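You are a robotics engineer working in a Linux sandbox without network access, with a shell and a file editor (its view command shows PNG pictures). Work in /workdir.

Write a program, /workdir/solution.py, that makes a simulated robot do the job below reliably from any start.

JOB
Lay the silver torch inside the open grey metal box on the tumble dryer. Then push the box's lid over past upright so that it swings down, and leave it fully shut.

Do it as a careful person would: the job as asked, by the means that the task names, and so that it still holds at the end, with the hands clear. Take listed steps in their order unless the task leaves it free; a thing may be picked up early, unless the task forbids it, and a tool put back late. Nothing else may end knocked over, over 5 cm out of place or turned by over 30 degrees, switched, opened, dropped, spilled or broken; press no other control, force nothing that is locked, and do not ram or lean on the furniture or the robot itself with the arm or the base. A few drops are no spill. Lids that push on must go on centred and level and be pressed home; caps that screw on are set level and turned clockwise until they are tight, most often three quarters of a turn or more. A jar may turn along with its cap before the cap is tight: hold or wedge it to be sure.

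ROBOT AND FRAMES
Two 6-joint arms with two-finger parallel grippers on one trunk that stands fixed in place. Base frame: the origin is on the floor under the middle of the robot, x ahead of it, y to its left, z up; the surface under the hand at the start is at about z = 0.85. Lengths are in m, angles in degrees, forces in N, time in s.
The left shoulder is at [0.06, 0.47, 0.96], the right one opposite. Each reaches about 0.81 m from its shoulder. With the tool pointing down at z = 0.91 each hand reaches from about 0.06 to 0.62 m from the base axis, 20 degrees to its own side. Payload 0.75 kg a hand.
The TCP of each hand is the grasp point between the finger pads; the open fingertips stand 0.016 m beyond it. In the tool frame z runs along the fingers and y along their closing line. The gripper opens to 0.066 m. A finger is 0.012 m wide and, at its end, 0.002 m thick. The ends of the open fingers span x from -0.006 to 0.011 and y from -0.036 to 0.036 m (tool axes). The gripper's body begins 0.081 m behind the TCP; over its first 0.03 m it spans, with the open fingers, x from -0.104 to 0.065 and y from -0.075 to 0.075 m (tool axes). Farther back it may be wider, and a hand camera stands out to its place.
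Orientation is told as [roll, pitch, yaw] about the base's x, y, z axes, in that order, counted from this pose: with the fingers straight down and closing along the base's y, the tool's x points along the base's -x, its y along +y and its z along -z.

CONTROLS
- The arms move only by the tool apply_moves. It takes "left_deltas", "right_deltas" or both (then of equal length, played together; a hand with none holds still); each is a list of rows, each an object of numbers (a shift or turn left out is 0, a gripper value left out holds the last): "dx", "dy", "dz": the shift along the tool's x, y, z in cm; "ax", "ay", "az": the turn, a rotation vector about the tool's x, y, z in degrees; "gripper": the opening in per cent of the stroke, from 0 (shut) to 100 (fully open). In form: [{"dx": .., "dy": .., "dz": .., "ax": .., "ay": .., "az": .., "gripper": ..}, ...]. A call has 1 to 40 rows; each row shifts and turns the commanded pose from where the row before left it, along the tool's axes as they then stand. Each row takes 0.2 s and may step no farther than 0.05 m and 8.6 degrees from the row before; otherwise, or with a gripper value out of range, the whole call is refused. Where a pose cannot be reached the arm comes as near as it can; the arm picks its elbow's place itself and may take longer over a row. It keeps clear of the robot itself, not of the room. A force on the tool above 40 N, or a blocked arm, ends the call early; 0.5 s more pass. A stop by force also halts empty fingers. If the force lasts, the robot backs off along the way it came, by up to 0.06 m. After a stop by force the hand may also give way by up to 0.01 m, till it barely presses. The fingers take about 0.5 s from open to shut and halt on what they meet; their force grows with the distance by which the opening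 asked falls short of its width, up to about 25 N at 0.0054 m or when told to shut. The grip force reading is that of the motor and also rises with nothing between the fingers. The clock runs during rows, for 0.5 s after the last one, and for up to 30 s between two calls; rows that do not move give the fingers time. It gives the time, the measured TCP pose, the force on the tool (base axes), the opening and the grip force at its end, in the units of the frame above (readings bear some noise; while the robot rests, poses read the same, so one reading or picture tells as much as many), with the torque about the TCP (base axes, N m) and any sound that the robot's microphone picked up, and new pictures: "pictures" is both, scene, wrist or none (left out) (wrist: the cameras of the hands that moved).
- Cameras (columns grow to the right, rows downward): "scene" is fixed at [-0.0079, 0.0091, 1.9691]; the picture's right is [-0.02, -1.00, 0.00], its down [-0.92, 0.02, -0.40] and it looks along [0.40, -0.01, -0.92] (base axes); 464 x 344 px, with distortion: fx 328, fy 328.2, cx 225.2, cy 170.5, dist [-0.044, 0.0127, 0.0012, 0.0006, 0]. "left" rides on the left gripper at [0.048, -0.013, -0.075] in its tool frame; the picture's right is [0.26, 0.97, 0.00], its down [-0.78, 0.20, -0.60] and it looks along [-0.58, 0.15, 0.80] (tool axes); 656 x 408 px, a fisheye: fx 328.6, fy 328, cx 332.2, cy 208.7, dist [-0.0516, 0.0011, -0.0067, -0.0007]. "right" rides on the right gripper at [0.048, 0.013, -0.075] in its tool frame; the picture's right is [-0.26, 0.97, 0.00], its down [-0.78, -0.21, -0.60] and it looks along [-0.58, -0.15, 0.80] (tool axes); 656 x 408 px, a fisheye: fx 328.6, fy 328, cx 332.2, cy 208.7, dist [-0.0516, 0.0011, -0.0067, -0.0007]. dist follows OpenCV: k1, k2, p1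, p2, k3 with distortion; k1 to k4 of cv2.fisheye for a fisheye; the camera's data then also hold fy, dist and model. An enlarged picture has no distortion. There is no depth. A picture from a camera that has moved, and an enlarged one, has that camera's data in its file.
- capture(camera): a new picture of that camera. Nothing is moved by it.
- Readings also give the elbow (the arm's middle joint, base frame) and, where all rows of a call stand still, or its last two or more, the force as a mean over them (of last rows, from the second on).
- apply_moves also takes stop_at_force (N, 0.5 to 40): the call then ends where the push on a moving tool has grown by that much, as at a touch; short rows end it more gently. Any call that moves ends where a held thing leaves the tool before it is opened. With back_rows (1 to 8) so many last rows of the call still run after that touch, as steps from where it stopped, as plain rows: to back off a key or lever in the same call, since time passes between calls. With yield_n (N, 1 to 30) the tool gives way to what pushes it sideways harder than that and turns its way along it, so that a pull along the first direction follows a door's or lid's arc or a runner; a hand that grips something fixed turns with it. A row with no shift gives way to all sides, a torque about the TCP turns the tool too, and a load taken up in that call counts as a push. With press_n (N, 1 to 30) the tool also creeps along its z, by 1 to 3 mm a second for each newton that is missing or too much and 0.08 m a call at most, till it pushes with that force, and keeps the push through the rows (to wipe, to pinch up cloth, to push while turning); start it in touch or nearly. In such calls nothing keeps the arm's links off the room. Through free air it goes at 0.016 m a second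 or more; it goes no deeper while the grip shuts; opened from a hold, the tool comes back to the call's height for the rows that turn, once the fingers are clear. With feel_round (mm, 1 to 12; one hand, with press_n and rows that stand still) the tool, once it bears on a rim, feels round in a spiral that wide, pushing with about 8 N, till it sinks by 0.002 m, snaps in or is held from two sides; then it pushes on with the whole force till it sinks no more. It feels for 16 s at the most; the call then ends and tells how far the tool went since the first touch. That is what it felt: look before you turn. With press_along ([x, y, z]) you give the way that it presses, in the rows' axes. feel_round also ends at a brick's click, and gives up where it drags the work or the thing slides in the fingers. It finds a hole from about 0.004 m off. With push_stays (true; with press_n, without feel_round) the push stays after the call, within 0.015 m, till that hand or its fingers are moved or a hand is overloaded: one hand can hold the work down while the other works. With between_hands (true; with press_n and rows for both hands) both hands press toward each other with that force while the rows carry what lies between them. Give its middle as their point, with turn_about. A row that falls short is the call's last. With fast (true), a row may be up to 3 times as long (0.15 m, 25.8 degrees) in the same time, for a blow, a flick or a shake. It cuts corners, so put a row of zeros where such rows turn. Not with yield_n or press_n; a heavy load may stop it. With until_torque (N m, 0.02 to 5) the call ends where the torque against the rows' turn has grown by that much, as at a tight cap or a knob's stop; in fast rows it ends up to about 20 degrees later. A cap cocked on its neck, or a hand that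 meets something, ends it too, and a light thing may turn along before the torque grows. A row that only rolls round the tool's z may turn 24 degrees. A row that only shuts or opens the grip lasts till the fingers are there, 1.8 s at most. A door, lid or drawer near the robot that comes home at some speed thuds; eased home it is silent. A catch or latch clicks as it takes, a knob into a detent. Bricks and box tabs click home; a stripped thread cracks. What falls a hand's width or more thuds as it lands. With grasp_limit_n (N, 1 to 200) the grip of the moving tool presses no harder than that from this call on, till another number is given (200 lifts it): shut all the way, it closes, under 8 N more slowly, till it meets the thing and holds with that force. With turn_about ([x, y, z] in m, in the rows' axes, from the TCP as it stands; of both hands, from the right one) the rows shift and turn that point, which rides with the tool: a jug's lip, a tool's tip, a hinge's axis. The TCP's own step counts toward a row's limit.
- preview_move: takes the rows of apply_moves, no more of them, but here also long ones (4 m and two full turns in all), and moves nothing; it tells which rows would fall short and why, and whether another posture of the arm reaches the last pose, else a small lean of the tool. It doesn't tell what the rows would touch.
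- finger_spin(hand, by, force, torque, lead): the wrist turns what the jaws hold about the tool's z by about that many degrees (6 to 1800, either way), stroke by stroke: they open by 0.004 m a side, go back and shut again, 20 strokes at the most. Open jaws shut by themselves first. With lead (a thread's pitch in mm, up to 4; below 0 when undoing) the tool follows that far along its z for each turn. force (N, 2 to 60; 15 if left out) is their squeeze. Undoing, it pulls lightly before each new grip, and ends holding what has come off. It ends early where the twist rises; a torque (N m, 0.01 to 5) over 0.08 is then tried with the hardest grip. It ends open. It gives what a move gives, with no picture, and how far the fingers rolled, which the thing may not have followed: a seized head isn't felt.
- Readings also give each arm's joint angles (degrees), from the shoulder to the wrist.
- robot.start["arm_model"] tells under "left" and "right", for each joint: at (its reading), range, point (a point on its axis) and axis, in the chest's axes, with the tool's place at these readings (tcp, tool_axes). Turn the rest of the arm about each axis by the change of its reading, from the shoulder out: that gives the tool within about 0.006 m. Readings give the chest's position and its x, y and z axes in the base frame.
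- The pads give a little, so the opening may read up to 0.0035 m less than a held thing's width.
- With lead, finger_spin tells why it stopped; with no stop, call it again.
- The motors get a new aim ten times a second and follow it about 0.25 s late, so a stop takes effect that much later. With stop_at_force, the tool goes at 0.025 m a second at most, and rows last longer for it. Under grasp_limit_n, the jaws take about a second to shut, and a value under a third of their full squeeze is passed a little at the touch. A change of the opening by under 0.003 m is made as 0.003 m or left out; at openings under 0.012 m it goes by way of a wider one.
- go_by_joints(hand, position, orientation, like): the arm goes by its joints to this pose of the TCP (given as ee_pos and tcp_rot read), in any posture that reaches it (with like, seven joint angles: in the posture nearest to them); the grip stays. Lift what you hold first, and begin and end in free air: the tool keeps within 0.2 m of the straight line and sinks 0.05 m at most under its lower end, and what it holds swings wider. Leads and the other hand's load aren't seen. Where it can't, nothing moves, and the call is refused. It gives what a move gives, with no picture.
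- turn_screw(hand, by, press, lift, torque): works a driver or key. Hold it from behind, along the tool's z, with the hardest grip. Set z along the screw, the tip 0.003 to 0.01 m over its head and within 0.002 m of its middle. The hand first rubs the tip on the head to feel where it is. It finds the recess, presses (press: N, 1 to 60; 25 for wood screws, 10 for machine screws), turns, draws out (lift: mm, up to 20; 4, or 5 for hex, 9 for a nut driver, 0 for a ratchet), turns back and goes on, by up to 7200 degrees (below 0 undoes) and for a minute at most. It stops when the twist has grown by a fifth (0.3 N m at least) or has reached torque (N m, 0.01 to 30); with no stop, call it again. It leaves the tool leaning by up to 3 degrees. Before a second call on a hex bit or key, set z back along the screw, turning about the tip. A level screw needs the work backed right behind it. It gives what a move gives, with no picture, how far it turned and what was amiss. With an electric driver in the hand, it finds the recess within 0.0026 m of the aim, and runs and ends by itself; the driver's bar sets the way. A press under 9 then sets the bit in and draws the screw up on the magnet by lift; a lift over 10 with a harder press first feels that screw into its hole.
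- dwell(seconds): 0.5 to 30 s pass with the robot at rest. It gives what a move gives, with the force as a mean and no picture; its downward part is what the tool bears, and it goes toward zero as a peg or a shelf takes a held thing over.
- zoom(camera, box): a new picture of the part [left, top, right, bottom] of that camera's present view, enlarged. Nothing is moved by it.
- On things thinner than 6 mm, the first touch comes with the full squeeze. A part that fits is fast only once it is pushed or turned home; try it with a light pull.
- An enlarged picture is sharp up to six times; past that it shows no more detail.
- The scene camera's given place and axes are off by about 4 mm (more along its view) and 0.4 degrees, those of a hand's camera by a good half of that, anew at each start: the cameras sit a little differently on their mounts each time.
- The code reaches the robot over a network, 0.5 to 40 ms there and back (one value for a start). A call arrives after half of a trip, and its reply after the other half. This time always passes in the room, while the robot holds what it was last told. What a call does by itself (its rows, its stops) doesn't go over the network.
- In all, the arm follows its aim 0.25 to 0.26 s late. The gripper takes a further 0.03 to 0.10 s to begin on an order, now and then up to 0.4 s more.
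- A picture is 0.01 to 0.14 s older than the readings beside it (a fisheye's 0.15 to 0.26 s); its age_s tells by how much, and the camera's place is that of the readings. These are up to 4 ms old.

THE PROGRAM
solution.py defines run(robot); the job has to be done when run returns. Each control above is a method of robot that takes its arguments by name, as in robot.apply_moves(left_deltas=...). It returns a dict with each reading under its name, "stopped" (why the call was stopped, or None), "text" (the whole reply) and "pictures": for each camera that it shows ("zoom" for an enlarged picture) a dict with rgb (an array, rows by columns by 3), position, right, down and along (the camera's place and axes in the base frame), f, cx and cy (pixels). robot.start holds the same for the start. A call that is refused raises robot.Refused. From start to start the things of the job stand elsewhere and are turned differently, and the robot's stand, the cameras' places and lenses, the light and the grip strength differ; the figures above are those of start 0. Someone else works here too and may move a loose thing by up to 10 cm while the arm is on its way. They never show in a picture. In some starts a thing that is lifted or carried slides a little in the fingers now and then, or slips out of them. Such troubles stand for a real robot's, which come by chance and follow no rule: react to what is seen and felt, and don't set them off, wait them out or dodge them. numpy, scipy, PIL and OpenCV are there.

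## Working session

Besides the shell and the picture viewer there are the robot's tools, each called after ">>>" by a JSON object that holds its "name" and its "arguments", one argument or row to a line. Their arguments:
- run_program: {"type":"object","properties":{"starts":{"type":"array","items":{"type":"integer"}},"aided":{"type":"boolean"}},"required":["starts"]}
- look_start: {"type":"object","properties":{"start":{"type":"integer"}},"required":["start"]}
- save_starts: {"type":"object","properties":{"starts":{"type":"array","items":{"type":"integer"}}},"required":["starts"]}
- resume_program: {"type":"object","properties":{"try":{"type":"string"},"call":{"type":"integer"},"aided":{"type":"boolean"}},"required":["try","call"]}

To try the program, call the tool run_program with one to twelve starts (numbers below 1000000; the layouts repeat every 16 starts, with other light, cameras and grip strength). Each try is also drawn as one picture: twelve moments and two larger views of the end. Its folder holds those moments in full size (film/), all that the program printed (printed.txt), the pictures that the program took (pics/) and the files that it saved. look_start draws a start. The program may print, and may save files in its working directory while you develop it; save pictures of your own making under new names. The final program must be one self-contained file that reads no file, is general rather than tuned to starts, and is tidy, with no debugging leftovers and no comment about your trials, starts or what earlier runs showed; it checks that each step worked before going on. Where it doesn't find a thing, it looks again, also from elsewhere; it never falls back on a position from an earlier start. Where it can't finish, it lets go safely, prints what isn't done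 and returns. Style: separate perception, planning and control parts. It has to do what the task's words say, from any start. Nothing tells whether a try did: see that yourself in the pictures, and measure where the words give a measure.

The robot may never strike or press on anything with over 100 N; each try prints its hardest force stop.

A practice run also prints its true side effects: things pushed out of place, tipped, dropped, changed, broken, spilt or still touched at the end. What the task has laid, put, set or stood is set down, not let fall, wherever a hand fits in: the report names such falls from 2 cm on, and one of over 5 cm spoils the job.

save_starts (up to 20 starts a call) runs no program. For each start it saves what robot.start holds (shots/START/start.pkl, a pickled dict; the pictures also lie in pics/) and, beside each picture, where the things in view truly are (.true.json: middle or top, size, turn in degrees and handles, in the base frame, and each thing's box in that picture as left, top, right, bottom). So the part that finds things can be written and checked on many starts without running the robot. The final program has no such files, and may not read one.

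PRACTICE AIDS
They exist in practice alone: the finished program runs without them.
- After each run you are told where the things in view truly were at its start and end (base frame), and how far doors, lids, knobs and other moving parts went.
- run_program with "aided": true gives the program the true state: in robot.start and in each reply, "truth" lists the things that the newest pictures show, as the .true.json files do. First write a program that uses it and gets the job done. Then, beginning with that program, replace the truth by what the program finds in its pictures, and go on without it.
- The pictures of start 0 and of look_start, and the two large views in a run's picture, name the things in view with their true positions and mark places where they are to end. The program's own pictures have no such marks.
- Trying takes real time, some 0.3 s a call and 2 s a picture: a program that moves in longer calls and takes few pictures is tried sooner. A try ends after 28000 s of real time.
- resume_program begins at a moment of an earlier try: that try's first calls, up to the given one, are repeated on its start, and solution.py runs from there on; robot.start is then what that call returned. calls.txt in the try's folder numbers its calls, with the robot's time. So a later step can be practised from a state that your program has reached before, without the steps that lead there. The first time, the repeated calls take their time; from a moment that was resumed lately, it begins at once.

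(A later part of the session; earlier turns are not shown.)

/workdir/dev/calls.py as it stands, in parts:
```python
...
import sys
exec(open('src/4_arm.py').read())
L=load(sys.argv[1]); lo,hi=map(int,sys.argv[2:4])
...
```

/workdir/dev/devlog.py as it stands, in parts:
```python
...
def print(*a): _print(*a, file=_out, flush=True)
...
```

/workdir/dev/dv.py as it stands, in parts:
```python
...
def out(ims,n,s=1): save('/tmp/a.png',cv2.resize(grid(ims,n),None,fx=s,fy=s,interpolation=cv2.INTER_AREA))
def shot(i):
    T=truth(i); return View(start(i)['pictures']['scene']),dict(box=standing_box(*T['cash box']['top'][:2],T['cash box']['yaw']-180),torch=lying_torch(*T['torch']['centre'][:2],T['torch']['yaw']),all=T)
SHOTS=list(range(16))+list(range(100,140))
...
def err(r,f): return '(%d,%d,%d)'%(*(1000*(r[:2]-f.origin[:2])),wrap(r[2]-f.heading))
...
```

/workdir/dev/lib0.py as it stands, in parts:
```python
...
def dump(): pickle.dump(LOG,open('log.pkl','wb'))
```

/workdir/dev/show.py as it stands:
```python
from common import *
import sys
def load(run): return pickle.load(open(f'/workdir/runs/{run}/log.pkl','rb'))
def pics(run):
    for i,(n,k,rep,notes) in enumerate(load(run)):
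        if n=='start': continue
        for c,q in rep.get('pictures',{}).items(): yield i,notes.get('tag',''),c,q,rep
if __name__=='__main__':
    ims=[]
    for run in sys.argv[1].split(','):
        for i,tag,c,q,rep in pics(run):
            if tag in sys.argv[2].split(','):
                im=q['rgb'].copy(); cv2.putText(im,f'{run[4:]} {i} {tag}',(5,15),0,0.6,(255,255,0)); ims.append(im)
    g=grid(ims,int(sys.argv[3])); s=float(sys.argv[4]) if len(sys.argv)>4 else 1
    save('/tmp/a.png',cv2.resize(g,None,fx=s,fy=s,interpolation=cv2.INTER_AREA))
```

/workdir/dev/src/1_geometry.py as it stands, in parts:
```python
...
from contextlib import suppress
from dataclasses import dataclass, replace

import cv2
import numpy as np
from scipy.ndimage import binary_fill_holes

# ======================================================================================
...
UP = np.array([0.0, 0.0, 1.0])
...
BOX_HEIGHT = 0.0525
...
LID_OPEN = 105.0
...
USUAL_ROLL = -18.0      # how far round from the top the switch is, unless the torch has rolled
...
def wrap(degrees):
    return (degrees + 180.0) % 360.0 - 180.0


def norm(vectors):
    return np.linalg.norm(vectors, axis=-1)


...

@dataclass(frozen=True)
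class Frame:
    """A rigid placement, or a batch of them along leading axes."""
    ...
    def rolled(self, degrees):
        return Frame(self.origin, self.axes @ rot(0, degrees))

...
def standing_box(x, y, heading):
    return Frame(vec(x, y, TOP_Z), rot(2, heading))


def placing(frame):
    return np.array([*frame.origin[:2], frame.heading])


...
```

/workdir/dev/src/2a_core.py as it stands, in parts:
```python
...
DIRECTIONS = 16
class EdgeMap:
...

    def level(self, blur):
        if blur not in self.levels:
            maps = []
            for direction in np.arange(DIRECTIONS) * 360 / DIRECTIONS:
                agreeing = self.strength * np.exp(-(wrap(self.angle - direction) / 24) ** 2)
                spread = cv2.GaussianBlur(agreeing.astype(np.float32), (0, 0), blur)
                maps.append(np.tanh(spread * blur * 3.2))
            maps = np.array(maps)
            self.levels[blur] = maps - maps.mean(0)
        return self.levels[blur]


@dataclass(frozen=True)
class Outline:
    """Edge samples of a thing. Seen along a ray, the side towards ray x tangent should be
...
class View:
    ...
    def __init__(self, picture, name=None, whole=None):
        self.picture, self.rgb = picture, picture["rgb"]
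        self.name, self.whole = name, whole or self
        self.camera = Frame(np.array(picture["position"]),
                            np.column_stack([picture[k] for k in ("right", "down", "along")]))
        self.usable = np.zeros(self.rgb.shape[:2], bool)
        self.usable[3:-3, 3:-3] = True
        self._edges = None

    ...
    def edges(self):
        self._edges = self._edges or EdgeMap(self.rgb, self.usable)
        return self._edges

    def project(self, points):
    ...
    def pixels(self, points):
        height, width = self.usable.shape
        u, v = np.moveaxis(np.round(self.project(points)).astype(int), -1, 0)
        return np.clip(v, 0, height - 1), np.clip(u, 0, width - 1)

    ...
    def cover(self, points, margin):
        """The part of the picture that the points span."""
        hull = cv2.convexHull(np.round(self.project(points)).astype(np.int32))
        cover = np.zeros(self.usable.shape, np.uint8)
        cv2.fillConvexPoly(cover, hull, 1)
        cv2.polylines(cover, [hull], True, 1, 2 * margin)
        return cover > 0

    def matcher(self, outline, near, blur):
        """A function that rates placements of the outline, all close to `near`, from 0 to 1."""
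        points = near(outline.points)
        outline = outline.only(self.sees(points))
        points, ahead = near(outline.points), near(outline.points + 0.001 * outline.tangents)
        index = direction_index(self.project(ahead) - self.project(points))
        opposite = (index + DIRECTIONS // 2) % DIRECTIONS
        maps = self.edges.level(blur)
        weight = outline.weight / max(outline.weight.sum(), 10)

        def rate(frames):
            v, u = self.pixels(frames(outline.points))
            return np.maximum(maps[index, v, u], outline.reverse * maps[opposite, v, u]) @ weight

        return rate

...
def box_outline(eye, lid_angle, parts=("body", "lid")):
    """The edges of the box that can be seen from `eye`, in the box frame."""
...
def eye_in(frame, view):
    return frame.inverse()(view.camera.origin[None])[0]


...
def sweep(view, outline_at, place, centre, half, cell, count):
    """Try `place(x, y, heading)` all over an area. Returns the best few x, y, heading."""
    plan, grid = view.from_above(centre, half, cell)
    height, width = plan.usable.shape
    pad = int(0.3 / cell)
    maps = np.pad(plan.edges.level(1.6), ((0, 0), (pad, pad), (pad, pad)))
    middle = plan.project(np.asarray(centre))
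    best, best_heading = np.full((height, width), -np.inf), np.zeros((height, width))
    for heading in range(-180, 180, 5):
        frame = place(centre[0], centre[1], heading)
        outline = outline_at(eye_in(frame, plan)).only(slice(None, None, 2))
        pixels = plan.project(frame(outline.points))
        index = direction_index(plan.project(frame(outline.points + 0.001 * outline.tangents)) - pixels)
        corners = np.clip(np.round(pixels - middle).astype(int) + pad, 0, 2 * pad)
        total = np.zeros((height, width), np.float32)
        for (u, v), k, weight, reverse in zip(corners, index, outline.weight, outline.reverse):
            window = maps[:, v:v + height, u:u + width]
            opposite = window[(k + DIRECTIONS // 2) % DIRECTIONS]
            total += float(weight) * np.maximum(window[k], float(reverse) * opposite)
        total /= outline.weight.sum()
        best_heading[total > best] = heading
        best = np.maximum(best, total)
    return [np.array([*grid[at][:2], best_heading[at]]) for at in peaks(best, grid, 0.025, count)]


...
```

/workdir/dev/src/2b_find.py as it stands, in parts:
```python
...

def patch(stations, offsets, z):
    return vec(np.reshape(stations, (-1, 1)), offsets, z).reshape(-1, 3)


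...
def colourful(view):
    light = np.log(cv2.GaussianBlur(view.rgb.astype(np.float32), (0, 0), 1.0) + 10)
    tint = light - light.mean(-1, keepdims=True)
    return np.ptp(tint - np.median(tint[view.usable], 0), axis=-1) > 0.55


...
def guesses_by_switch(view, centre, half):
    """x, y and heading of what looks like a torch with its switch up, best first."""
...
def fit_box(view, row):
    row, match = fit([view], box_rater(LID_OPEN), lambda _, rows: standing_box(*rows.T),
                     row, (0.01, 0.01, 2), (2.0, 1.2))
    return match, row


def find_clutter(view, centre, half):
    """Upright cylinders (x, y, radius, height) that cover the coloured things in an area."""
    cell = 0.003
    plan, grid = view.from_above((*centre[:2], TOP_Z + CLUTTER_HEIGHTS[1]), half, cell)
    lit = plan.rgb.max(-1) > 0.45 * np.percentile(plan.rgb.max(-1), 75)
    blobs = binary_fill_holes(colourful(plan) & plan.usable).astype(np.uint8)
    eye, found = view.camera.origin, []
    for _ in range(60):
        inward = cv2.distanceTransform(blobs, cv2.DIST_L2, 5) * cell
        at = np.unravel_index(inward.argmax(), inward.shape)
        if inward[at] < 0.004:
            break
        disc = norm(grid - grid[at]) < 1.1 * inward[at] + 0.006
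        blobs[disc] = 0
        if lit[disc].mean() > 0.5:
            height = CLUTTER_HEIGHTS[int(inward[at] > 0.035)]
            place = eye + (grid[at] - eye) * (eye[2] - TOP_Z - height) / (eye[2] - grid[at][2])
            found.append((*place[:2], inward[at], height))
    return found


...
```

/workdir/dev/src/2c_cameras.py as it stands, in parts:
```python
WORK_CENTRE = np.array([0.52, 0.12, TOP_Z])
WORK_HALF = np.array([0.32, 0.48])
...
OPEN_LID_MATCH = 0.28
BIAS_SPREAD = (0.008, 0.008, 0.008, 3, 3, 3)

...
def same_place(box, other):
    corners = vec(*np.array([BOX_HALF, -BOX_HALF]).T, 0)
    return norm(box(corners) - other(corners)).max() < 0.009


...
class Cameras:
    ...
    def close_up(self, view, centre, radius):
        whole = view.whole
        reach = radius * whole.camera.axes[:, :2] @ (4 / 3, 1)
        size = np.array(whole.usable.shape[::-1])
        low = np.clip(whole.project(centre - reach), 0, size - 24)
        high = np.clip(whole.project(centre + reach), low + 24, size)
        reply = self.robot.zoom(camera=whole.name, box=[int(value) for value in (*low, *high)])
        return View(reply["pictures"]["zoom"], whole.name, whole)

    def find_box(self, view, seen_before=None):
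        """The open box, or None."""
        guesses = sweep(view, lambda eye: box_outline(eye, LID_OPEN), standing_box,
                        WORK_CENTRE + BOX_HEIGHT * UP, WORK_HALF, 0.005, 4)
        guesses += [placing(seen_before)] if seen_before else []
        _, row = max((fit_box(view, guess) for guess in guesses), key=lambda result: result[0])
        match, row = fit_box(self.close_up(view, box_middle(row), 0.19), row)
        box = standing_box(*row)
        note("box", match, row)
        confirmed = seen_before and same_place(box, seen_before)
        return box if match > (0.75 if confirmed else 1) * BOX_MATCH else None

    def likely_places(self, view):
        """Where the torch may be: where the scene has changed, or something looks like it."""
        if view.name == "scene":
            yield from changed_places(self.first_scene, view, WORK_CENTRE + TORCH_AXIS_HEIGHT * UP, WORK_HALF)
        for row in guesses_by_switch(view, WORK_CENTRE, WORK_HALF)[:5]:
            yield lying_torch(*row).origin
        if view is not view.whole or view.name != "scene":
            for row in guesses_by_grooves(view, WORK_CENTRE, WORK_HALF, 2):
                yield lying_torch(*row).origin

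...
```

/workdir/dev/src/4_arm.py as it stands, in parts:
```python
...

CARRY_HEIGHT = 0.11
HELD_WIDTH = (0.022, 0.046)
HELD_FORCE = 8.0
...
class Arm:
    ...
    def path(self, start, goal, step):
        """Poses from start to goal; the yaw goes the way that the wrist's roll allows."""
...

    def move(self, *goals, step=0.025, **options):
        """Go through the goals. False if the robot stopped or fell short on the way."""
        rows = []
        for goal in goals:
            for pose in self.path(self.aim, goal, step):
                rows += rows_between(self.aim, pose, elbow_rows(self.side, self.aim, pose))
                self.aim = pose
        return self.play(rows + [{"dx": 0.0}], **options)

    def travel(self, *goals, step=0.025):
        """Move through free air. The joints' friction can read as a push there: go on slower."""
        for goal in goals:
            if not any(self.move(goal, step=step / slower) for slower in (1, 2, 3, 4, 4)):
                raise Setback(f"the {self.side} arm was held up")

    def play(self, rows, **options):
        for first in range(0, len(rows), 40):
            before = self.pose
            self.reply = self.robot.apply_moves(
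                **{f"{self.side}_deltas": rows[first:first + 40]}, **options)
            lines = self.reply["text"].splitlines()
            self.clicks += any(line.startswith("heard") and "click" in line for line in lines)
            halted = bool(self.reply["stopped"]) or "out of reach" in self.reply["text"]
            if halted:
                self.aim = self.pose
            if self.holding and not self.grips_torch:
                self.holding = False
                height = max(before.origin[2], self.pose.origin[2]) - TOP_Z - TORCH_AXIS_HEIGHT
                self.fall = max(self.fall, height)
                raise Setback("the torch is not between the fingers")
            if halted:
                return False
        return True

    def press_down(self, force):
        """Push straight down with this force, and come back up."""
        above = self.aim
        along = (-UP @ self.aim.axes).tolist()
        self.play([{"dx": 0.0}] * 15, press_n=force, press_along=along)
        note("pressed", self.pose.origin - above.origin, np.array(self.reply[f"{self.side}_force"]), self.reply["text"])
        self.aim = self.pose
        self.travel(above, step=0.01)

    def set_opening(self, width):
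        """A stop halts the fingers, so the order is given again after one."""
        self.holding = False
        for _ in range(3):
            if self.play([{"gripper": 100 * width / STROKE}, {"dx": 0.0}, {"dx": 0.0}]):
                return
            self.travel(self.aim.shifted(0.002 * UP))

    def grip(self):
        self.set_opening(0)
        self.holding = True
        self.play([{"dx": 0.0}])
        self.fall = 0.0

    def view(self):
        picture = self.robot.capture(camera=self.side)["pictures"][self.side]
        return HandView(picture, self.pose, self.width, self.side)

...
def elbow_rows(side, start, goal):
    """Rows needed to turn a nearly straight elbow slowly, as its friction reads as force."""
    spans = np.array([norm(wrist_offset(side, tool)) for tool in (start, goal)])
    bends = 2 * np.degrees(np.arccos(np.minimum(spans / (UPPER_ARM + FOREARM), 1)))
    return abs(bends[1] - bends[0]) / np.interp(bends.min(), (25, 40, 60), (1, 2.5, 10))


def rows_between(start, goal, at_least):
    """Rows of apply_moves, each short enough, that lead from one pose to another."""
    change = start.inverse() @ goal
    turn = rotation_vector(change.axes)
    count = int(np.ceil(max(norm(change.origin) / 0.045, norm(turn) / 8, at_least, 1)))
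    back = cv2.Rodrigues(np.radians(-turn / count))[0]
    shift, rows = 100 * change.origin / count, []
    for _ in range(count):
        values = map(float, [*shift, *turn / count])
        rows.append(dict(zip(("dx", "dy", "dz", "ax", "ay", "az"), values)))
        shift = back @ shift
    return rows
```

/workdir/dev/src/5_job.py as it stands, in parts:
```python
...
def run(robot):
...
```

View /tmp/a.png

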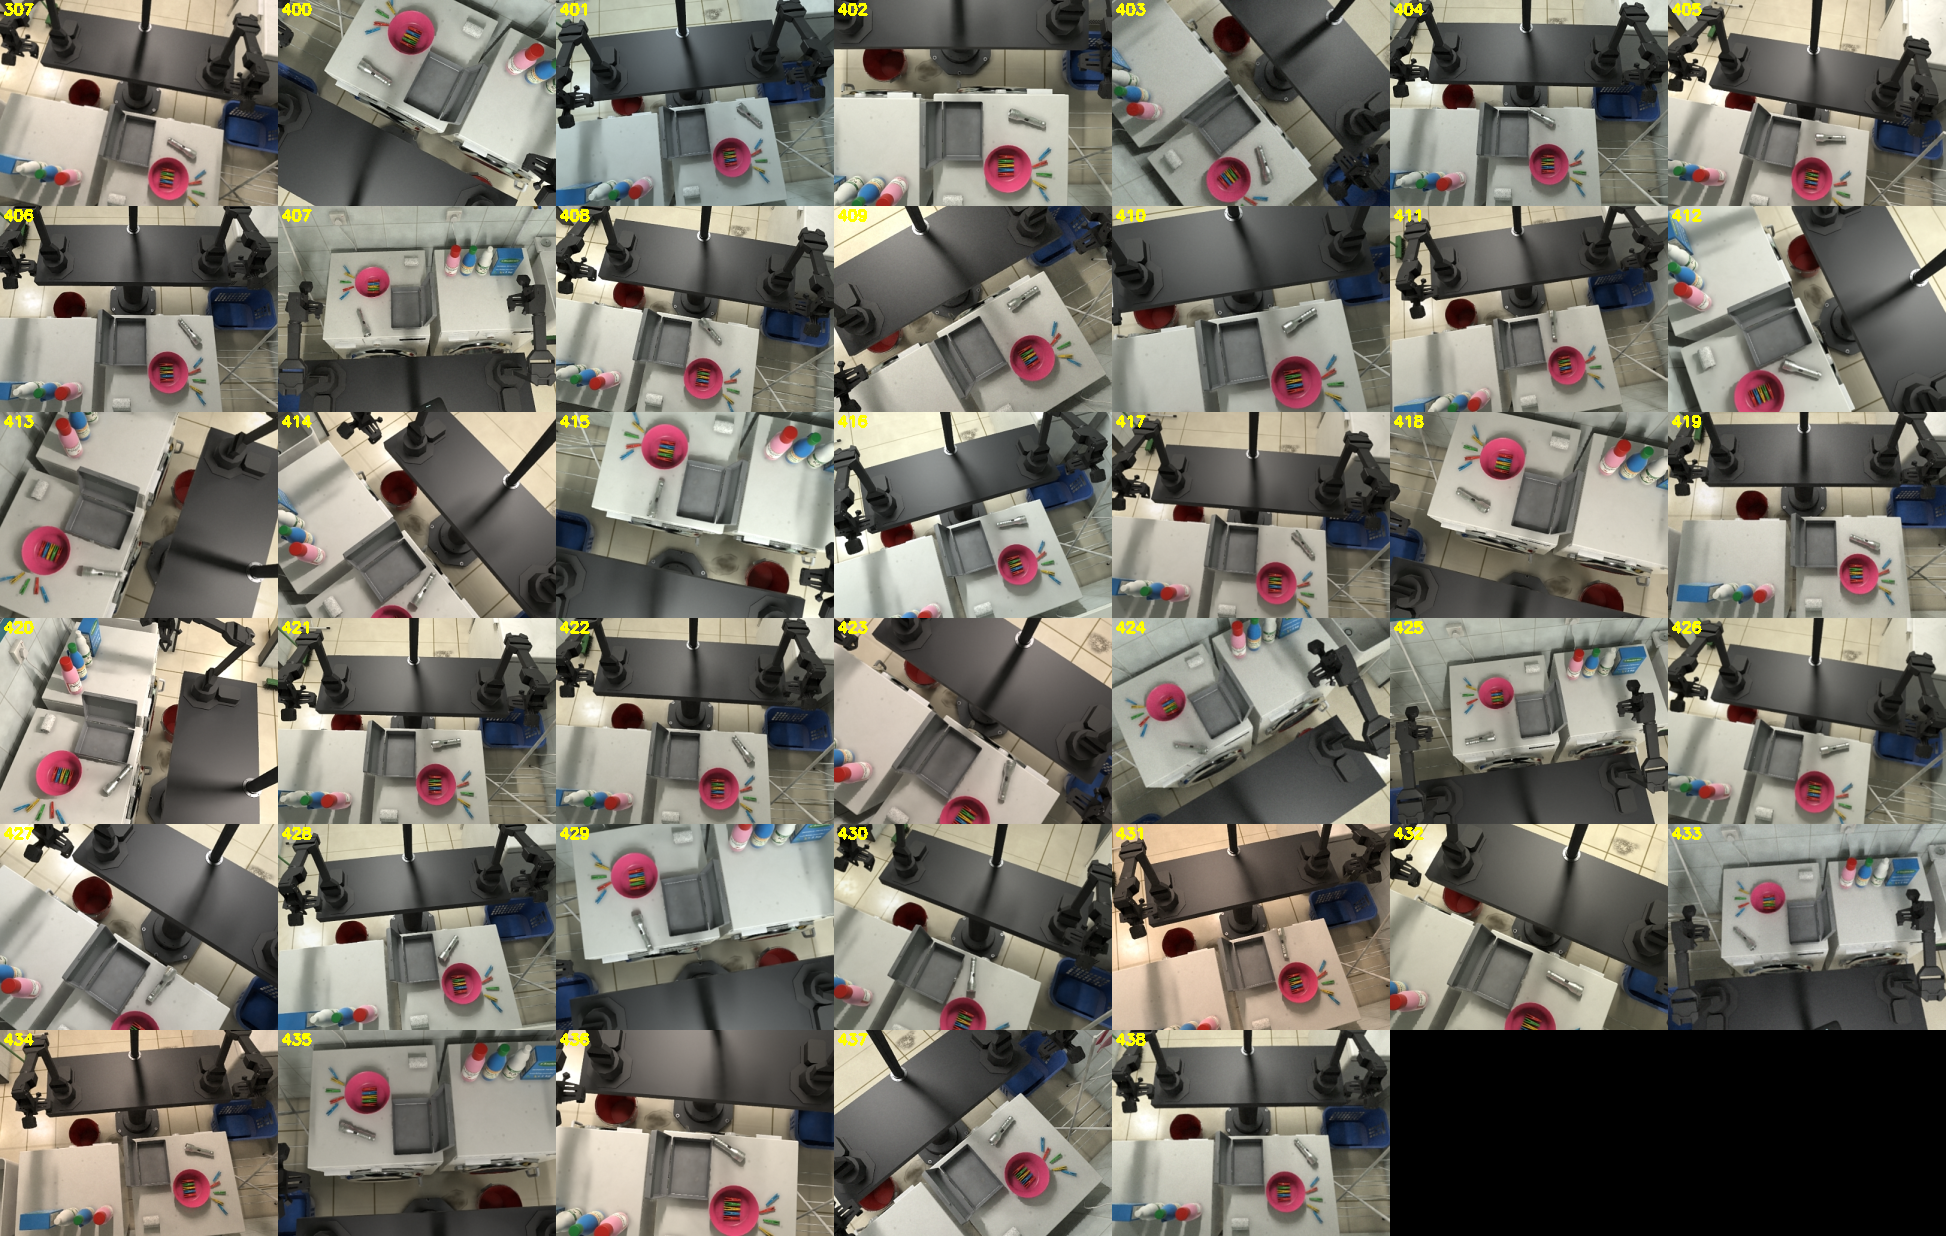

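```bash
cd /workdir/dev; sed -i 's/^SHOTS=.*/SHOTS=list(range(16))+list(range(100,140))+[307]+list(range(400,439))/' dv.py; cat > t31.py <<'E'
from dv import *
import pickle,sys
part=int(sys.argv[1]); R={}
for i in SHOTS[part::2]:
    v,T=shot(i)
    g=sweep(v, lambda eye: box_outline(eye, LID_OPEN), standing_box, WORK_CENTRE + BOX_HEIGHT * UP, WORK_HALF, 0.005, 8)
    R[i]=[fit_box(v,x) for x in g]
pickle.dump(R,open(f'/tmp/boxc{part}.pkl','wb'))
E
time (python t31.py 0 & python t31.py 1; wait)
```

```text
real	2m57.768s
user	5m39.358s
sys	0m10.439s
```

```bash
cd /workdir/dev; cat > t32.py <<'E'
from dv import *
import pickle
R={**pickle.load(open('/tmp/boxc0.pkl','rb')),**pickle.load(open('/tmp/boxc1.pkl','rb'))}
rows=[]
for i,c in R.items():
    v,T=shot(i); L=v.edges.light; white=np.percentile(L,90)
    seen=[]
    for k,(m,r) in enumerate(c):
        b=standing_box(*r); true=norm(b.origin-T['box'].origin)<0.025 and abs(wrap(r[2]-T['box'].heading))<5
        if any(same_place(b,o) for o in seen): continue
        seen.append(b)
        cov=v.cover(b(box_outline(eye_in(b,v),LID_OPEN).points),1)
        l=L[cov]-white
        parts=[v.matcher(box_outline(eye_in(b,v),LID_OPEN,(p,)),b,1.2)(b) for p in ('body','lid')]
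        frac=((l>-1.35)&(l<-0.3)).mean()
        rows.append((i,k,true,m,*parts,*np.percentile(l,(10,50,90)),frac,norm(b.origin-T['box'].origin)))
A=np.array(rows,float); np.set_printoptions(precision=2,suppress=True,linewidth=150)
t=A[A[:,2]==1]; f=A[A[:,2]==0]
print('starts with true',len(set(t[:,0])),'of',len(R),'worst first rank',max(t[t[:,0]==i][:,1].min() for i in set(t[:,0])))
print('cols m body lid p10 p50 p90 frac'); print(np.percentile(t[:,3:10],(0,5,50,95,100),axis=0))
print(f[np.argsort(-f[:,3])[:16]])
s=f[:,3]*f[:,9]; print(f[np.argsort(-s)[:8]]); print('true product',np.percentile(t[:,3]*t[:,9],(0,5,50)))
E
python t32.py
```

```text
starts with true 96 of 96 worst first rank 2.0
cols m body lid p10 p50 p90 frac
[[ 0.27  0.24  0.22 -1.3  -0.75 -0.59  0.87]
 [ 0.3   0.29  0.24 -1.23 -0.7  -0.55  0.89]
 [ 0.35  0.37  0.32 -1.1  -0.62 -0.47  0.91]
 [ 0.4   0.46  0.4  -0.83 -0.52 -0.36  0.96]
 [ 0.43  0.47  0.44 -0.75 -0.46 -0.23  0.96]]
[[406.     4.     0.     0.43   0.4    0.45  -1.91  -1.18  -0.33   0.48   0.25]
 [430.     1.     0.     0.41   0.43   0.39  -1.9   -1.16  -0.4    0.5    0.27]
 [438.     3.     0.     0.4    0.36   0.39  -1.9   -1.14  -0.31   0.49   0.26]
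 [139.     0.     0.     0.4    0.42   0.34  -1.93  -1.25  -0.58   0.5    0.24]
 [430.     3.     0.     0.37   0.34   0.39  -1.89  -0.98  -0.14   0.37   0.25]
 [422.     0.     0.     0.36   0.37   0.35  -1.92  -1.16  -0.44   0.51   0.25]
 [406.     0.     0.     0.35   0.39   0.3   -1.91  -1.19  -0.51   0.51   0.25]
 [438.     1.     0.     0.35   0.38   0.31  -1.9   -1.13  -0.42   0.53   0.26]
 [123.     1.     0.     0.35   0.36   0.34  -1.89  -1.11  -0.4    0.52   0.26]
 [307.     1.     0.     0.34   0.37   0.29  -1.92  -1.22  -0.6    0.54   0.26]
 [  6.     1.     0.     0.33   0.38   0.28  -1.91  -1.18  -0.45   0.51   0.26]
 [406.     2.     0.     0.33   0.3    0.36  -1.91  -1.17  -0.2    0.43   0.25]
 [431.     1.     0.     0.33   0.36   0.3   -1.88  -1.19  -0.55   0.53   0.26]
 [125.     5.     0.     0.32   0.39   0.25  -1.98  -1.08  -0.15   0.46   0.22]
 [107.     0.     0.     0.32   0.35   0.29  -1.85  -1.12  -0.43   0.53   0.25]
 [108.     4.     0.     0.32   0.39   0.22  -1.92  -1.05  -0.09   0.47   0.22]]
[[402.     1.     0.     0.27   0.28   0.26  -1.06  -0.64  -0.55   0.95   0.07]
 [103.     4.     0.     0.25   0.3    0.2   -1.1   -0.76  -0.64   0.95   0.08]
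 [128.     2.     0.     0.24   0.38   0.02  -0.73  -0.48  -0.35   0.94   0.08]
 [128.     6.     0.     0.24   0.26   0.21  -0.85  -0.49  -0.35   0.93   0.05]
 [137.     4.     0.     0.26   0.35   0.17  -1.41  -0.88  -0.64   0.84   0.58]
 [403.     2.     0.     0.24   0.31   0.15  -1.06  -0.66  -0.53   0.92   0.05]
 [420.     4.     0.     0.24   0.27   0.2   -1.05  -0.79  -0.4    0.92   0.16]
 [402.     2.     0.     0.23   0.31   0.15  -1.03  -0.63  -0.51   0.93   0.06]]
true product [0.25 0.27 0.32]
```

```bash
cd /workdir/dev; python - <<'E'
import re
p='src/2b_find.py'; s=open(p).read()
s=s.replace('''def patch(stations''','''def grey_share(view, box):
    """How much of the box's place in the picture is grey: neither white nor the robot's black."""
    shade = view.edges.light - np.percentile(view.edges.light[view.usable], 90)
    cover = view.cover(box(box_outline(eye_in(box, view), LID_OPEN).points), 1) & view.usable
    return (cover & (shade > -1.35) & (shade < -0.25)).sum() / max(cover.sum(), 1)


def patch(stations''',1)
open(p,'w').write(s)
p='src/2c_cameras.py'; s=open(p).read()
old=s[s.index('        guesses = sweep(view, lambda eye'):s.index('        _, row = max((fit_box')]
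new='''        def plausible(row):
            nearby = seen_before and norm(row[:2] - seen_before.origin[:2]) < 0.13
            return nearby or grey_share(view, standing_box(*row)) > GREY_SHARE

        guesses = sweep(view, lambda eye: box_outline(eye, LID_OPEN), standing_box,
                        WORK_CENTRE + BOX_HEIGHT * UP, WORK_HALF, 0.005, 10)
        guesses = list(filter(plausible, guesses))[:3] + ([placing(seen_before)] if seen_before else [])
        if not guesses:
            return None
'''
s=s.replace(old,new)
s=s.replace('BIAS_SPREAD = (','GREY_SHARE = 0.7\nBIAS_SPREAD = (')
open(p,'w').write(s)

p='src/2a_core.py'; s=open(p).read()
old=s[s.index('    def level(self, blur):'):s.index('@dataclass(frozen=True)\nclass Outline')]
new='''    def level(self, blur):
        """The maps of all directions, blurred by so many pixels."""
        if blur not in self.levels:
            maps = np.empty((DIRECTIONS, *self.angle.shape), np.float32)
            for index in range(DIRECTIONS):
                agreeing = np.exp(-(wrap(self.angle - index * 360 / DIRECTIONS) / 24) ** 2)
                spread = cv2.GaussianBlur(self.strength * agreeing, (0, 0), blur)
                maps[index] = np.tanh(spread * blur * 3.2)
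            maps -= maps.mean(0)
            self.levels[blur] = maps.astype(np.float16)
        return self.levels[blur]


'''
s=s.replace(old,new)
s=s.replace('self.name, self.whole = name, whole or self','self.name, self.whole = name, whole')
s=s.replace("maps = np.pad(plan.edges.level(1.6), (","maps = np.pad(plan.edges.level(1.6).astype(np.float32), (")
open(p,'w').write(s)
p='src/2c_cameras.py'; s=open(p).read()
s=s.replace('whole = view.whole\n','whole = view.whole or view\n').replace('if view is not view.whole or view.name','if view.whole or view.name')
open(p,'w').write(s)

p='src/4_arm.py'; s=open(p).read()
s=s.replace('''        rows = []
        for goal in goals:
            for pose in self.path(self.aim, goal, step):
                rows += rows_between(self.aim, pose, elbow_rows(self.side, self.aim, pose))
                self.aim = pose
        return self.play(rows + [{"dx": 0.0}], **options)
''','''        rows, poses = [], [self.aim] + self.path(self.aim, goal, step)
        for start, end in zip(poses, poses[1:]):
            rows += rows_between(start, end, elbow_rows(self.side, start, end))
        return self.play(rows + [STILL])
''')
s=s.replace('''def move(self, *goals, step=0.025, **options):
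        """Go through the goals.''','''def move(self, goal, step):
        """Go to the goal.''')
s=s.replace("self.move(goal, step=step / slower)","self.move(goal, step / slower)")
s=s.replace('''            before = self.pose
            self.reply = self.robot.apply_moves(
                **{f"{self.side}_deltas": rows[first:first + 40]}, **options)
''','''            before, batch = self.pose, rows[first:first + 40]
            self.reply = self.robot.apply_moves(**{f"{self.side}_deltas": batch}, **options)
''')
s=s.replace('''            if halted:
                self.aim = self.pose
''','''            self.aim = self.pose if halted else reduce(after_row, batch, self.aim)
''')
s=s.replace('[{"dx": 0.0}] * 15','[STILL] * 15').replace('{"dx": 0.0}, {"dx": 0.0}]','STILL, STILL]').replace('self.play([{"dx": 0.0}])','self.play([STILL])')
s=s.replace('CARRY_HEIGHT = 0.11\n','ROW_KEYS = ("dx", "dy", "dz", "ax", "ay", "az")\nSTILL = {"dx": 0.0}\nCARRY_HEIGHT = 0.11\n')
s=s.replace('dict(zip(("dx", "dy", "dz", "ax", "ay", "az"), values))','dict(zip(ROW_KEYS, values))')
s=s.rstrip()+'''


def after_row(pose, row):
    values = np.array([row.get(key, 0.0) for key in ROW_KEYS])
    return pose @ Frame(values[:3] / 100, cv2.Rodrigues(np.radians(values[3:]))[0])


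'''
open(p,'w').write(s)
p='src/1_geometry.py'; s=open(p).read()
s=s.replace('from dataclasses import dataclass, replace\n','from dataclasses import dataclass, replace\nfrom functools import reduce\n')
open(p,'w').write(s)
E
grep -n "\.move(" src/*.py; python -c "import numpy; print(numpy.__version__)"; cat common.py show.py | head -40; cat build.sh
```

```text
src/4_arm.py:79:            if not any(self.move(goal, step / slower) for slower in (1, 2, 3, 4, 4)):
2.3.5
import numpy as np, cv2, pickle, json
def project(cam, P):
    P=np.asarray(P,float); d=P-np.asarray(cam['position'])
    x=d@np.asarray(cam['right']); y=d@np.asarray(cam['down']); z=d@np.asarray(cam['along'])
    f=cam['f']; fy=cam.get('fy',f); k=cam.get('dist'); m=cam.get('model')
    if m=='fisheye':
        r=np.hypot(x,y); th=np.arctan2(r,z); t2=th*th
        td=th*(1+t2*(k[0]+t2*(k[1]+t2*(k[2]+t2*k[3])))); s=td/np.maximum(r,1e-9)
        a,b=x*s,y*s
    else:
        a,b=x/z,y/z
        if k is not None and len(k)>=5:
            r2=a*a+b*b; g=1+r2*(k[0]+r2*(k[1]+r2*k[4]))
            a,b=a*g+2*k[2]*a*b+k[3]*(r2+2*a*a), b*g+k[2]*(r2+2*b*b)+2*k[3]*a*b
    return np.stack([cam['cx']+f*a,cam['cy']+fy*b],-1)
def top(cam,z=0.87,x0=0.2,x1=0.9,y0=-0.35,y1=0.55,res=0.002):
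    xs=np.arange(x1,x0,-res); ys=np.arange(y1,y0,-res)
    X,Y=np.meshgrid(xs,ys,indexing='ij')
    uv=project(cam,np.stack([X,Y,np.full_like(X,z)],-1)).astype(np.float32)
    return cv2.remap(cam['rgb'],uv[...,0],uv[...,1],cv2.INTER_CUBIC)
def start(i): return pickle.load(open(f'/workdir/shots/{i}/start.pkl','rb'))
def truth(i,c='scene'): return {x['name']:x for x in json.load(open(f'/workdir/shots/{i}/pics/000_{c}.true.json'))['things']}
def save(p,a): cv2.imwrite(p,a[...,::-1])
def grid(ims,n):
    h=max(i.shape[0] for i in ims); w=max(i.shape[1] for i in ims)
    W=np.zeros((h*((len(ims)+n-1)//n),w*n,3),np.uint8)
    for j,i in enumerate(ims): W[(j//n)*h:(j//n)*h+i.shape[0],(j%n)*w:(j%n)*w+i.shape[1]]=i
    return W
from common import *
import sys
def load(run): return pickle.load(open(f'/workdir/runs/{run}/log.pkl','rb'))
def pics(run):
    for i,(n,k,rep,notes) in enumerate(load(run)):
        if n=='start': continue
        for c,q in rep.get('pictures',{}).items(): yield i,notes.get('tag',''),c,q,rep
if __name__=='__main__':
    ims=[]
    for run in sys.argv[1].split(','):
        for i,tag,c,q,rep in pics(run):
            if tag in sys.argv[2].split(','):
cd /workdir/dev; cat src/*.py $1 devlog.py > ../solution.py; python -m pyflakes ../solution.py 2>/dev/null || python -m py_compile ../solution.py
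```

```bash
cd /workdir/dev; cat > replay.py <<'E'
import sys,glob,resource,time,pickle
for f in sorted(glob.glob('/workdir/dev/src/*.py')): exec(open(f).read())
L=pickle.load(open(f'/workdir/runs/{sys.argv[1]}/log.pkl','rb'))[:int(sys.argv[2])]
def rss(): return resource.getrusage(resource.RUSAGE_SELF).ru_maxrss//1024
def note(*a): print('   ',*[np.round(x,3) if not isinstance(x,str) else x for x in a])
class R:
    start=L[0][2]; i=0; t=time.process_time()
    class Refused(Exception): pass
    def __getattr__(s,n):
        def g(**k):
            R.i+=1
            if R.i>=len(L) or L[R.i][0]!=n: print('end',R.i,n); sys.exit()
            t=time.process_time()
            if t-R.t>0.5: print(R.i,n,'cpu %.1f'%(t-R.t),'peak',rss())
            R.t=t
            return L[R.i][2]
        return g
print('base',rss()); run(R())
E
python replay.py 010_start309 26
```

```text
base 103
2 zoom cpu 3.5 peak 185
    box 0.375 [ 0.446 -0.054 -0.282]
3 capture cpu 0.9 peak 191
4 zoom cpu 4.2 peak 191
    torch 1.281 [  0.373   0.201 -79.673] -17.698 0.869 at [0.372 0.197 0.869]
5 capture cpu 7.6 peak 191
    plan 0.035 [-7.9670e+01  2.2585e+01  4.6000e-02] 1
6 apply_moves cpu 1.4 peak 191
    bias 0.37 [ 0.976  0.224  8.341  3.883 -4.204 -7.623]
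11 apply_moves cpu 3.7 peak 262
13 zoom cpu 2.9 peak 262
    box 0.379 [ 0.445 -0.055 -0.062]
14 apply_moves cpu 0.7 peak 262Traceback (most recent call last):
  File "/workdir/dev/replay.py", line 18, in <module>
    print('base',rss()); run(R())
                         ~~~^^^^^
  File "<string>", line 215, in run
  File "<string>", line 9, in do
  File "<string>", line 60, in put_torch_in_box
  File "<string>", line 71, in move_torch
  File "<string>", line 106, in pick
  File "<string>", line 99, in approach
  File "<string>", line 43, in bias_by_torch
  File "<string>", line 37, in fit_torch_by_hand
  File "/workdir/dev/replay.py", line 5, in note
    def note(*a): print('   ',*[np.round(x,3) if not isinstance(x,str) else x for x in a])
                                ~~~~~~~~^^^^^
    return _wrapfunc(a, 'round', decimals=decimals, out=out)
    return _wrapit(obj, method, *args, **kwds)
    result = getattr(arr, method)(*args, **kwds)
numpy._core._exceptions._UFuncOutputCastingError: Cannot cast ufunc 'multiply' output from dtype('float64') to dtype('bool') with casting rule 'same_kind'
```

```bash
cd /workdir/dev; python - <<'E'
p='src/2a_core.py'; s=open(p).read()
old=s[s.index('    def level(self, blur):'):s.index('@dataclass(frozen=True)\nclass Outline')]
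new='''    def level(self, blur):
        """The maps of all directions blurred by so many pixels, and the side of their cells."""
        cell = max(int(blur / 3 + 0.9), 1)
        if blur not in self.levels:
            size = [side // cell + (side % cell > 0) for side in self.angle.shape]
            maps = np.empty((DIRECTIONS, *size), np.float32)
            for index in range(DIRECTIONS):
                agreeing = np.exp(-(wrap(self.angle - index * 360 / DIRECTIONS) / 24) ** 2)
                coarse = cv2.resize(self.strength * agreeing, size[::-1], interpolation=cv2.INTER_AREA)
                maps[index] = np.tanh(cv2.GaussianBlur(coarse, (0, 0), blur / cell) * blur * 3.2)
            maps -= maps.mean(0)
            self.levels[blur] = maps.astype(np.float16)
        return self.levels[blur], cell


'''
s=s.replace(old,new)
s=s.replace('maps = self.edges.level(blur)\n','maps, cell = self.edges.level(blur)\n')
s=s.replace('v, u = self.pixels(frames(outline.points))\n','v, u = (pixel // cell for pixel in self.pixels(frames(outline.points)))\n')
s=s.replace('plan.edges.level(1.6).astype','plan.edges.level(1.6)[0].astype')
open(p,'w').write(s)
p='src/2b_find.py'; s=open(p).read()
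s=s.replace('''    blobs = binary_fill_holes(colourful(plan) & plan.usable).astype(np.uint8)
''','''    blobs = (colourful(plan) & plan.usable).astype(np.uint8)
    cv2.drawContours(blobs, cv2.findContours(blobs, cv2.RETR_EXTERNAL, cv2.CHAIN_APPROX_NONE)[0], -1, 1, -1)
''')
open(p,'w').write(s)
p='src/1_geometry.py'; s=open(p).read()
s=s.replace('from scipy.ndimage import binary_fill_holes\n','')
open(p,'w').write(s)
E
sed -i 's/^def note.*/def note(*a): print("   ",*[np.round(x,3) if isinstance(x,(float,np.ndarray)) else x for x in a])/' replay.py; python replay.py 010_start309 26; grep -v TRUE ../runs/010_start309/out.txt | head -12
```

```text
base 72
2 zoom cpu 2.5 peak 162
    box 0.375 [ 0.446 -0.054 -0.282]
3 capture cpu 0.7 peak 168
4 zoom cpu 4.6 peak 168
    torch 1.281 [  0.373   0.201 -79.673] -17.698 0.869 at [0.372 0.197 0.869]
5 capture cpu 9.6 peak 168
    plan 0.035 [-7.9670e+01  2.2585e+01  4.6000e-02] 1
6 apply_moves cpu 1.8 peak 168
    bias 0.373 [ 1.009  0.205  8.386  3.889 -4.192 -7.63 ]
11 apply_moves cpu 3.5 peak 188
13 zoom cpu 3.2 peak 188
    box 0.379 [ 0.445 -0.055 -0.062]
14 apply_moves cpu 0.7 peak 188
    by hand 7 0.826 True [ 9.219  0.646  0.834  4.283 -0.525 -7.855 -2.361]
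16 apply_moves cpu 2.9 peak 188
    by hand 7 0.808 True [ 1.514 -2.423 -1.131  5.469 -5.723 -8.181  2.15 ]
18 apply_moves cpu 5.1 peak 188
    grasp [-2.465  2.046 -0.848] -0.848 0.058
    gripped [-1.665  2.346 -1.148] 0.028 25.0
    by hand 6 0.639 True [ 9.287 -1.643  0.326  6.016 -1.753  2.278]
23 apply_moves cpu 2.5 peak 188
Looking again, as the torch is not between the fingers.
end 26 apply_moves
  2 box 0.375 [0.446 -0.054 -0.273]
  4 torch 1.28 [0.373 0.201 -79.7] -19 0.869 at [0.372 0.197 0.869]
  5 plan 0.0354 [-79.7 22.6 -0.0] 1
 10 bias 0.37 [0.968 0.223 8.4 3.9 -4.2 -7.6]
 13 box 0.38 [0.446 -0.054 -0.264]
 15 by hand 7 0.828 True [8.7 0.5 -0.2 3.9 -0.9 -7.9 -1.0]
 17 by hand 7 0.806 True [1.3 -2.4 -1.1 5.5 -5.7 -8.2 3.3]
 19 grasp [-2.5 2.1 -0.8] -0.832 0.0577
 21 gripped [-1.7 2.4 -1.1] 0.0276 25
 22 by hand 6 0.619 True [8.2 -2.2 0.7 6.4 -1.5 2.4]
 24 FORCED DROP at row 5 of 24
Looking again, as the torch is not between the fingers.
```

```bash
cd /workdir/dev; cat > t33.py <<'E'
from dv import *
import sys
for i in ([307]+list(range(400,439)))[int(sys.argv[1])::2]:
    v,T=shot(i)
    g=sweep(v, lambda eye: box_outline(eye, LID_OPEN), standing_box, WORK_CENTRE + BOX_HEIGHT * UP, WORK_HALF, 0.005, 10)
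    g=[r for r in g if grey_share(v,standing_box(*r))>GREY_SHARE][:3]
    R=sorted((fit_box(v,x) for x in g),key=lambda r:-r[0])
    gs=guesses_by_switch(v,WORK_CENTRE,WORK_HALF)
    rank=[k for k,r in enumerate(gs) if norm(r[:2]-T['torch'].origin[:2])<0.06]
    cl=[c for c in find_clutter(v,WORK_CENTRE,WORK_HALF) if c[3]>0.05 and norm(np.array(c[:2])-T['box'].origin[:2]-(0.155,0.19))<0.1]
    print(i,'box %.2f'%R[0][0],err(R[0][1],T['box']),'torch rank',rank[:1],'basket',[np.round(1000*(np.array(c[:3])-(*T['box'].origin[:2]+(0.155,0.19),0))).astype(int).tolist() for c in cl],flush=True)
E
(python t33.py 0 > /tmp/o0 & python t33.py 1 > /tmp/o1; wait); cat /tmp/o0 /tmp/o1 | sort
```

```text
307 box 0.31 (2,-4,0) torch rank [0] basket [[5, -8, 95]]
400 box 0.38 (-10,4,0) torch rank [0] basket [[-15, 4, 95]]
401 box 0.34 (3,-7,0) torch rank [0] basket [[3, -7, 96]]
402 box 0.42 (-2,2,0) torch rank [0] basket [[5, 3, 96]]
403 box 0.38 (-2,5,0) torch rank [] basket [[-4, 4, 95]]
404 box 0.37 (0,1,0) torch rank [0] basket [[1, -2, 96]]
405 box 0.34 (6,-2,0) torch rank [0] basket [[6, -5, 95]]
406 box 0.39 (6,-12,0) torch rank [0] basket [[8, -16, 95]]
407 box 0.35 (5,-2,0) torch rank [0] basket [[6, -6, 94]]
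408 box 0.30 (0,6,0) torch rank [0] basket [[4, 4, 95]]
409 box 0.40 (-5,-10,0) torch rank [0] basket [[-6, -11, 95]]
410 box 0.38 (6,0,0) torch rank [0] basket [[9, 4, 95]]
411 box 0.30 (-1,-6,0) torch rank [0] basket [[-1, -8, 95]]
412 box 0.37 (2,0,0) torch rank [0] basket [[-5, -22, 75]]
413 box 0.35 (13,1,0) torch rank [0] basket [[10, -3, 95]]
414 box 0.33 (-3,2,1) torch rank [0] basket []
415 box 0.32 (1,-6,0) torch rank [0] basket [[-1, -5, 96]]
416 box 0.37 (1,7,0) torch rank [0] basket [[0, 7, 95]]
417 box 0.37 (0,0,0) torch rank [0] basket [[3, -1, 96]]
418 box 0.32 (-7,3,0) torch rank [0] basket [[-10, 3, 95]]
419 box 0.35 (4,-1,0) torch rank [0] basket [[5, -5, 95]]
420 box 0.32 (0,3,0) torch rank [] basket [[-2, -2, 95]]
421 box 0.41 (0,-3,0) torch rank [0] basket [[3, -5, 95]]
422 box 0.37 (5,-4,0) torch rank [0] basket [[8, -7, 95]]
423 box 0.40 (2,0,0) torch rank [0] basket [[-48, -12, 47]]
424 box 0.35 (2,2,0) torch rank [0] basket [[-2, -2, 94]]
425 box 0.32 (-16,8,0) torch rank [0] basket [[-21, 7, 95]]
426 box 0.30 (-3,1,0) torch rank [0] basket [[-3, -2, 94]]
427 box 0.33 (-1,0,0) torch rank [0] basket []
428 box 0.37 (4,6,0) torch rank [0] basket [[7, 5, 95]]
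429 box 0.36 (-7,-4,0) torch rank [0] basket [[-8, -3, 95]]
430 box 0.36 (5,-2,0) torch rank [0] basket [[-39, 1, 54]]
431 box 0.33 (-6,0,0) torch rank [0] basket [[-7, -2, 95]]
432 box 0.37 (3,-2,0) torch rank [0] basket [[-42, -29, 46]]
433 box 0.32 (6,2,0) torch rank [0] basket [[6, 2, 94]]
434 box 0.32 (8,11,0) torch rank [0] basket [[8, 9, 94]]
435 box 0.35 (2,0,0) torch rank [] basket [[2, 1, 94]]
436 box 0.37 (0,0,0) torch rank [0] basket [[-5, -2, 93]]
437 box 0.37 (-3,0,0) torch rank [0] basket [[-3, -2, 96]]
438 box 0.34 (-5,6,0) torch rank [0] basket [[-7, 5, 94]]
```

```bash
cd /workdir/dev; cat > t34.py <<'E'
from dv import *
ims=[]
for i in (403,420,435):
    v,T=shot(i); t=T['torch']
    gs=guesses_by_switch(v,WORK_CENTRE,WORK_HALF)
    print(i,np.round(placing(t),3),np.round(eye_in(t.rolled(USUAL_ROLL),v),2),[np.round(g,2).tolist() for g in gs[:5]])
    c=np.round(v.project(t.origin)).astype(int)
    im=cv2.resize(np.pad(v.rgb,((60,60),(60,60),(0,0)))[c[1]:c[1]+120,c[0]:c[0]+120],None,fx=4,fy=4,interpolation=cv2.INTER_CUBIC); ims.append(im)
out(ims,3)
E
python t34.py
```

```text
403 [ 0.531  0.332 68.   ] [-0.13 -0.39  1.13] [[0.37, 0.29, -89.84], [0.25, 0.53, 9.33], [0.27, 0.54, -173.96], [0.38, 0.29, 90.29], [0.41, -0.24, 99.48]]
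420 [ 0.395  0.092 60.   ] [ 0.22 -0.12  1.11] [[0.31, -0.15, -101.34], [0.34, 0.24, 103.31], [0.32, -0.17, 86.91], [0.3, 0.24, -82.52], [0.31, -0.18, -94.45]]
435 [ 0.531  0.332 68.   ] [-0.25 -0.21  1.18] [[0.33, 0.18, -77.86], [0.33, 0.18, -78.01], [0.36, 0.28, 99.29], [0.34, -0.24, -87.22], [0.36, -0.19, -83.0]]
```

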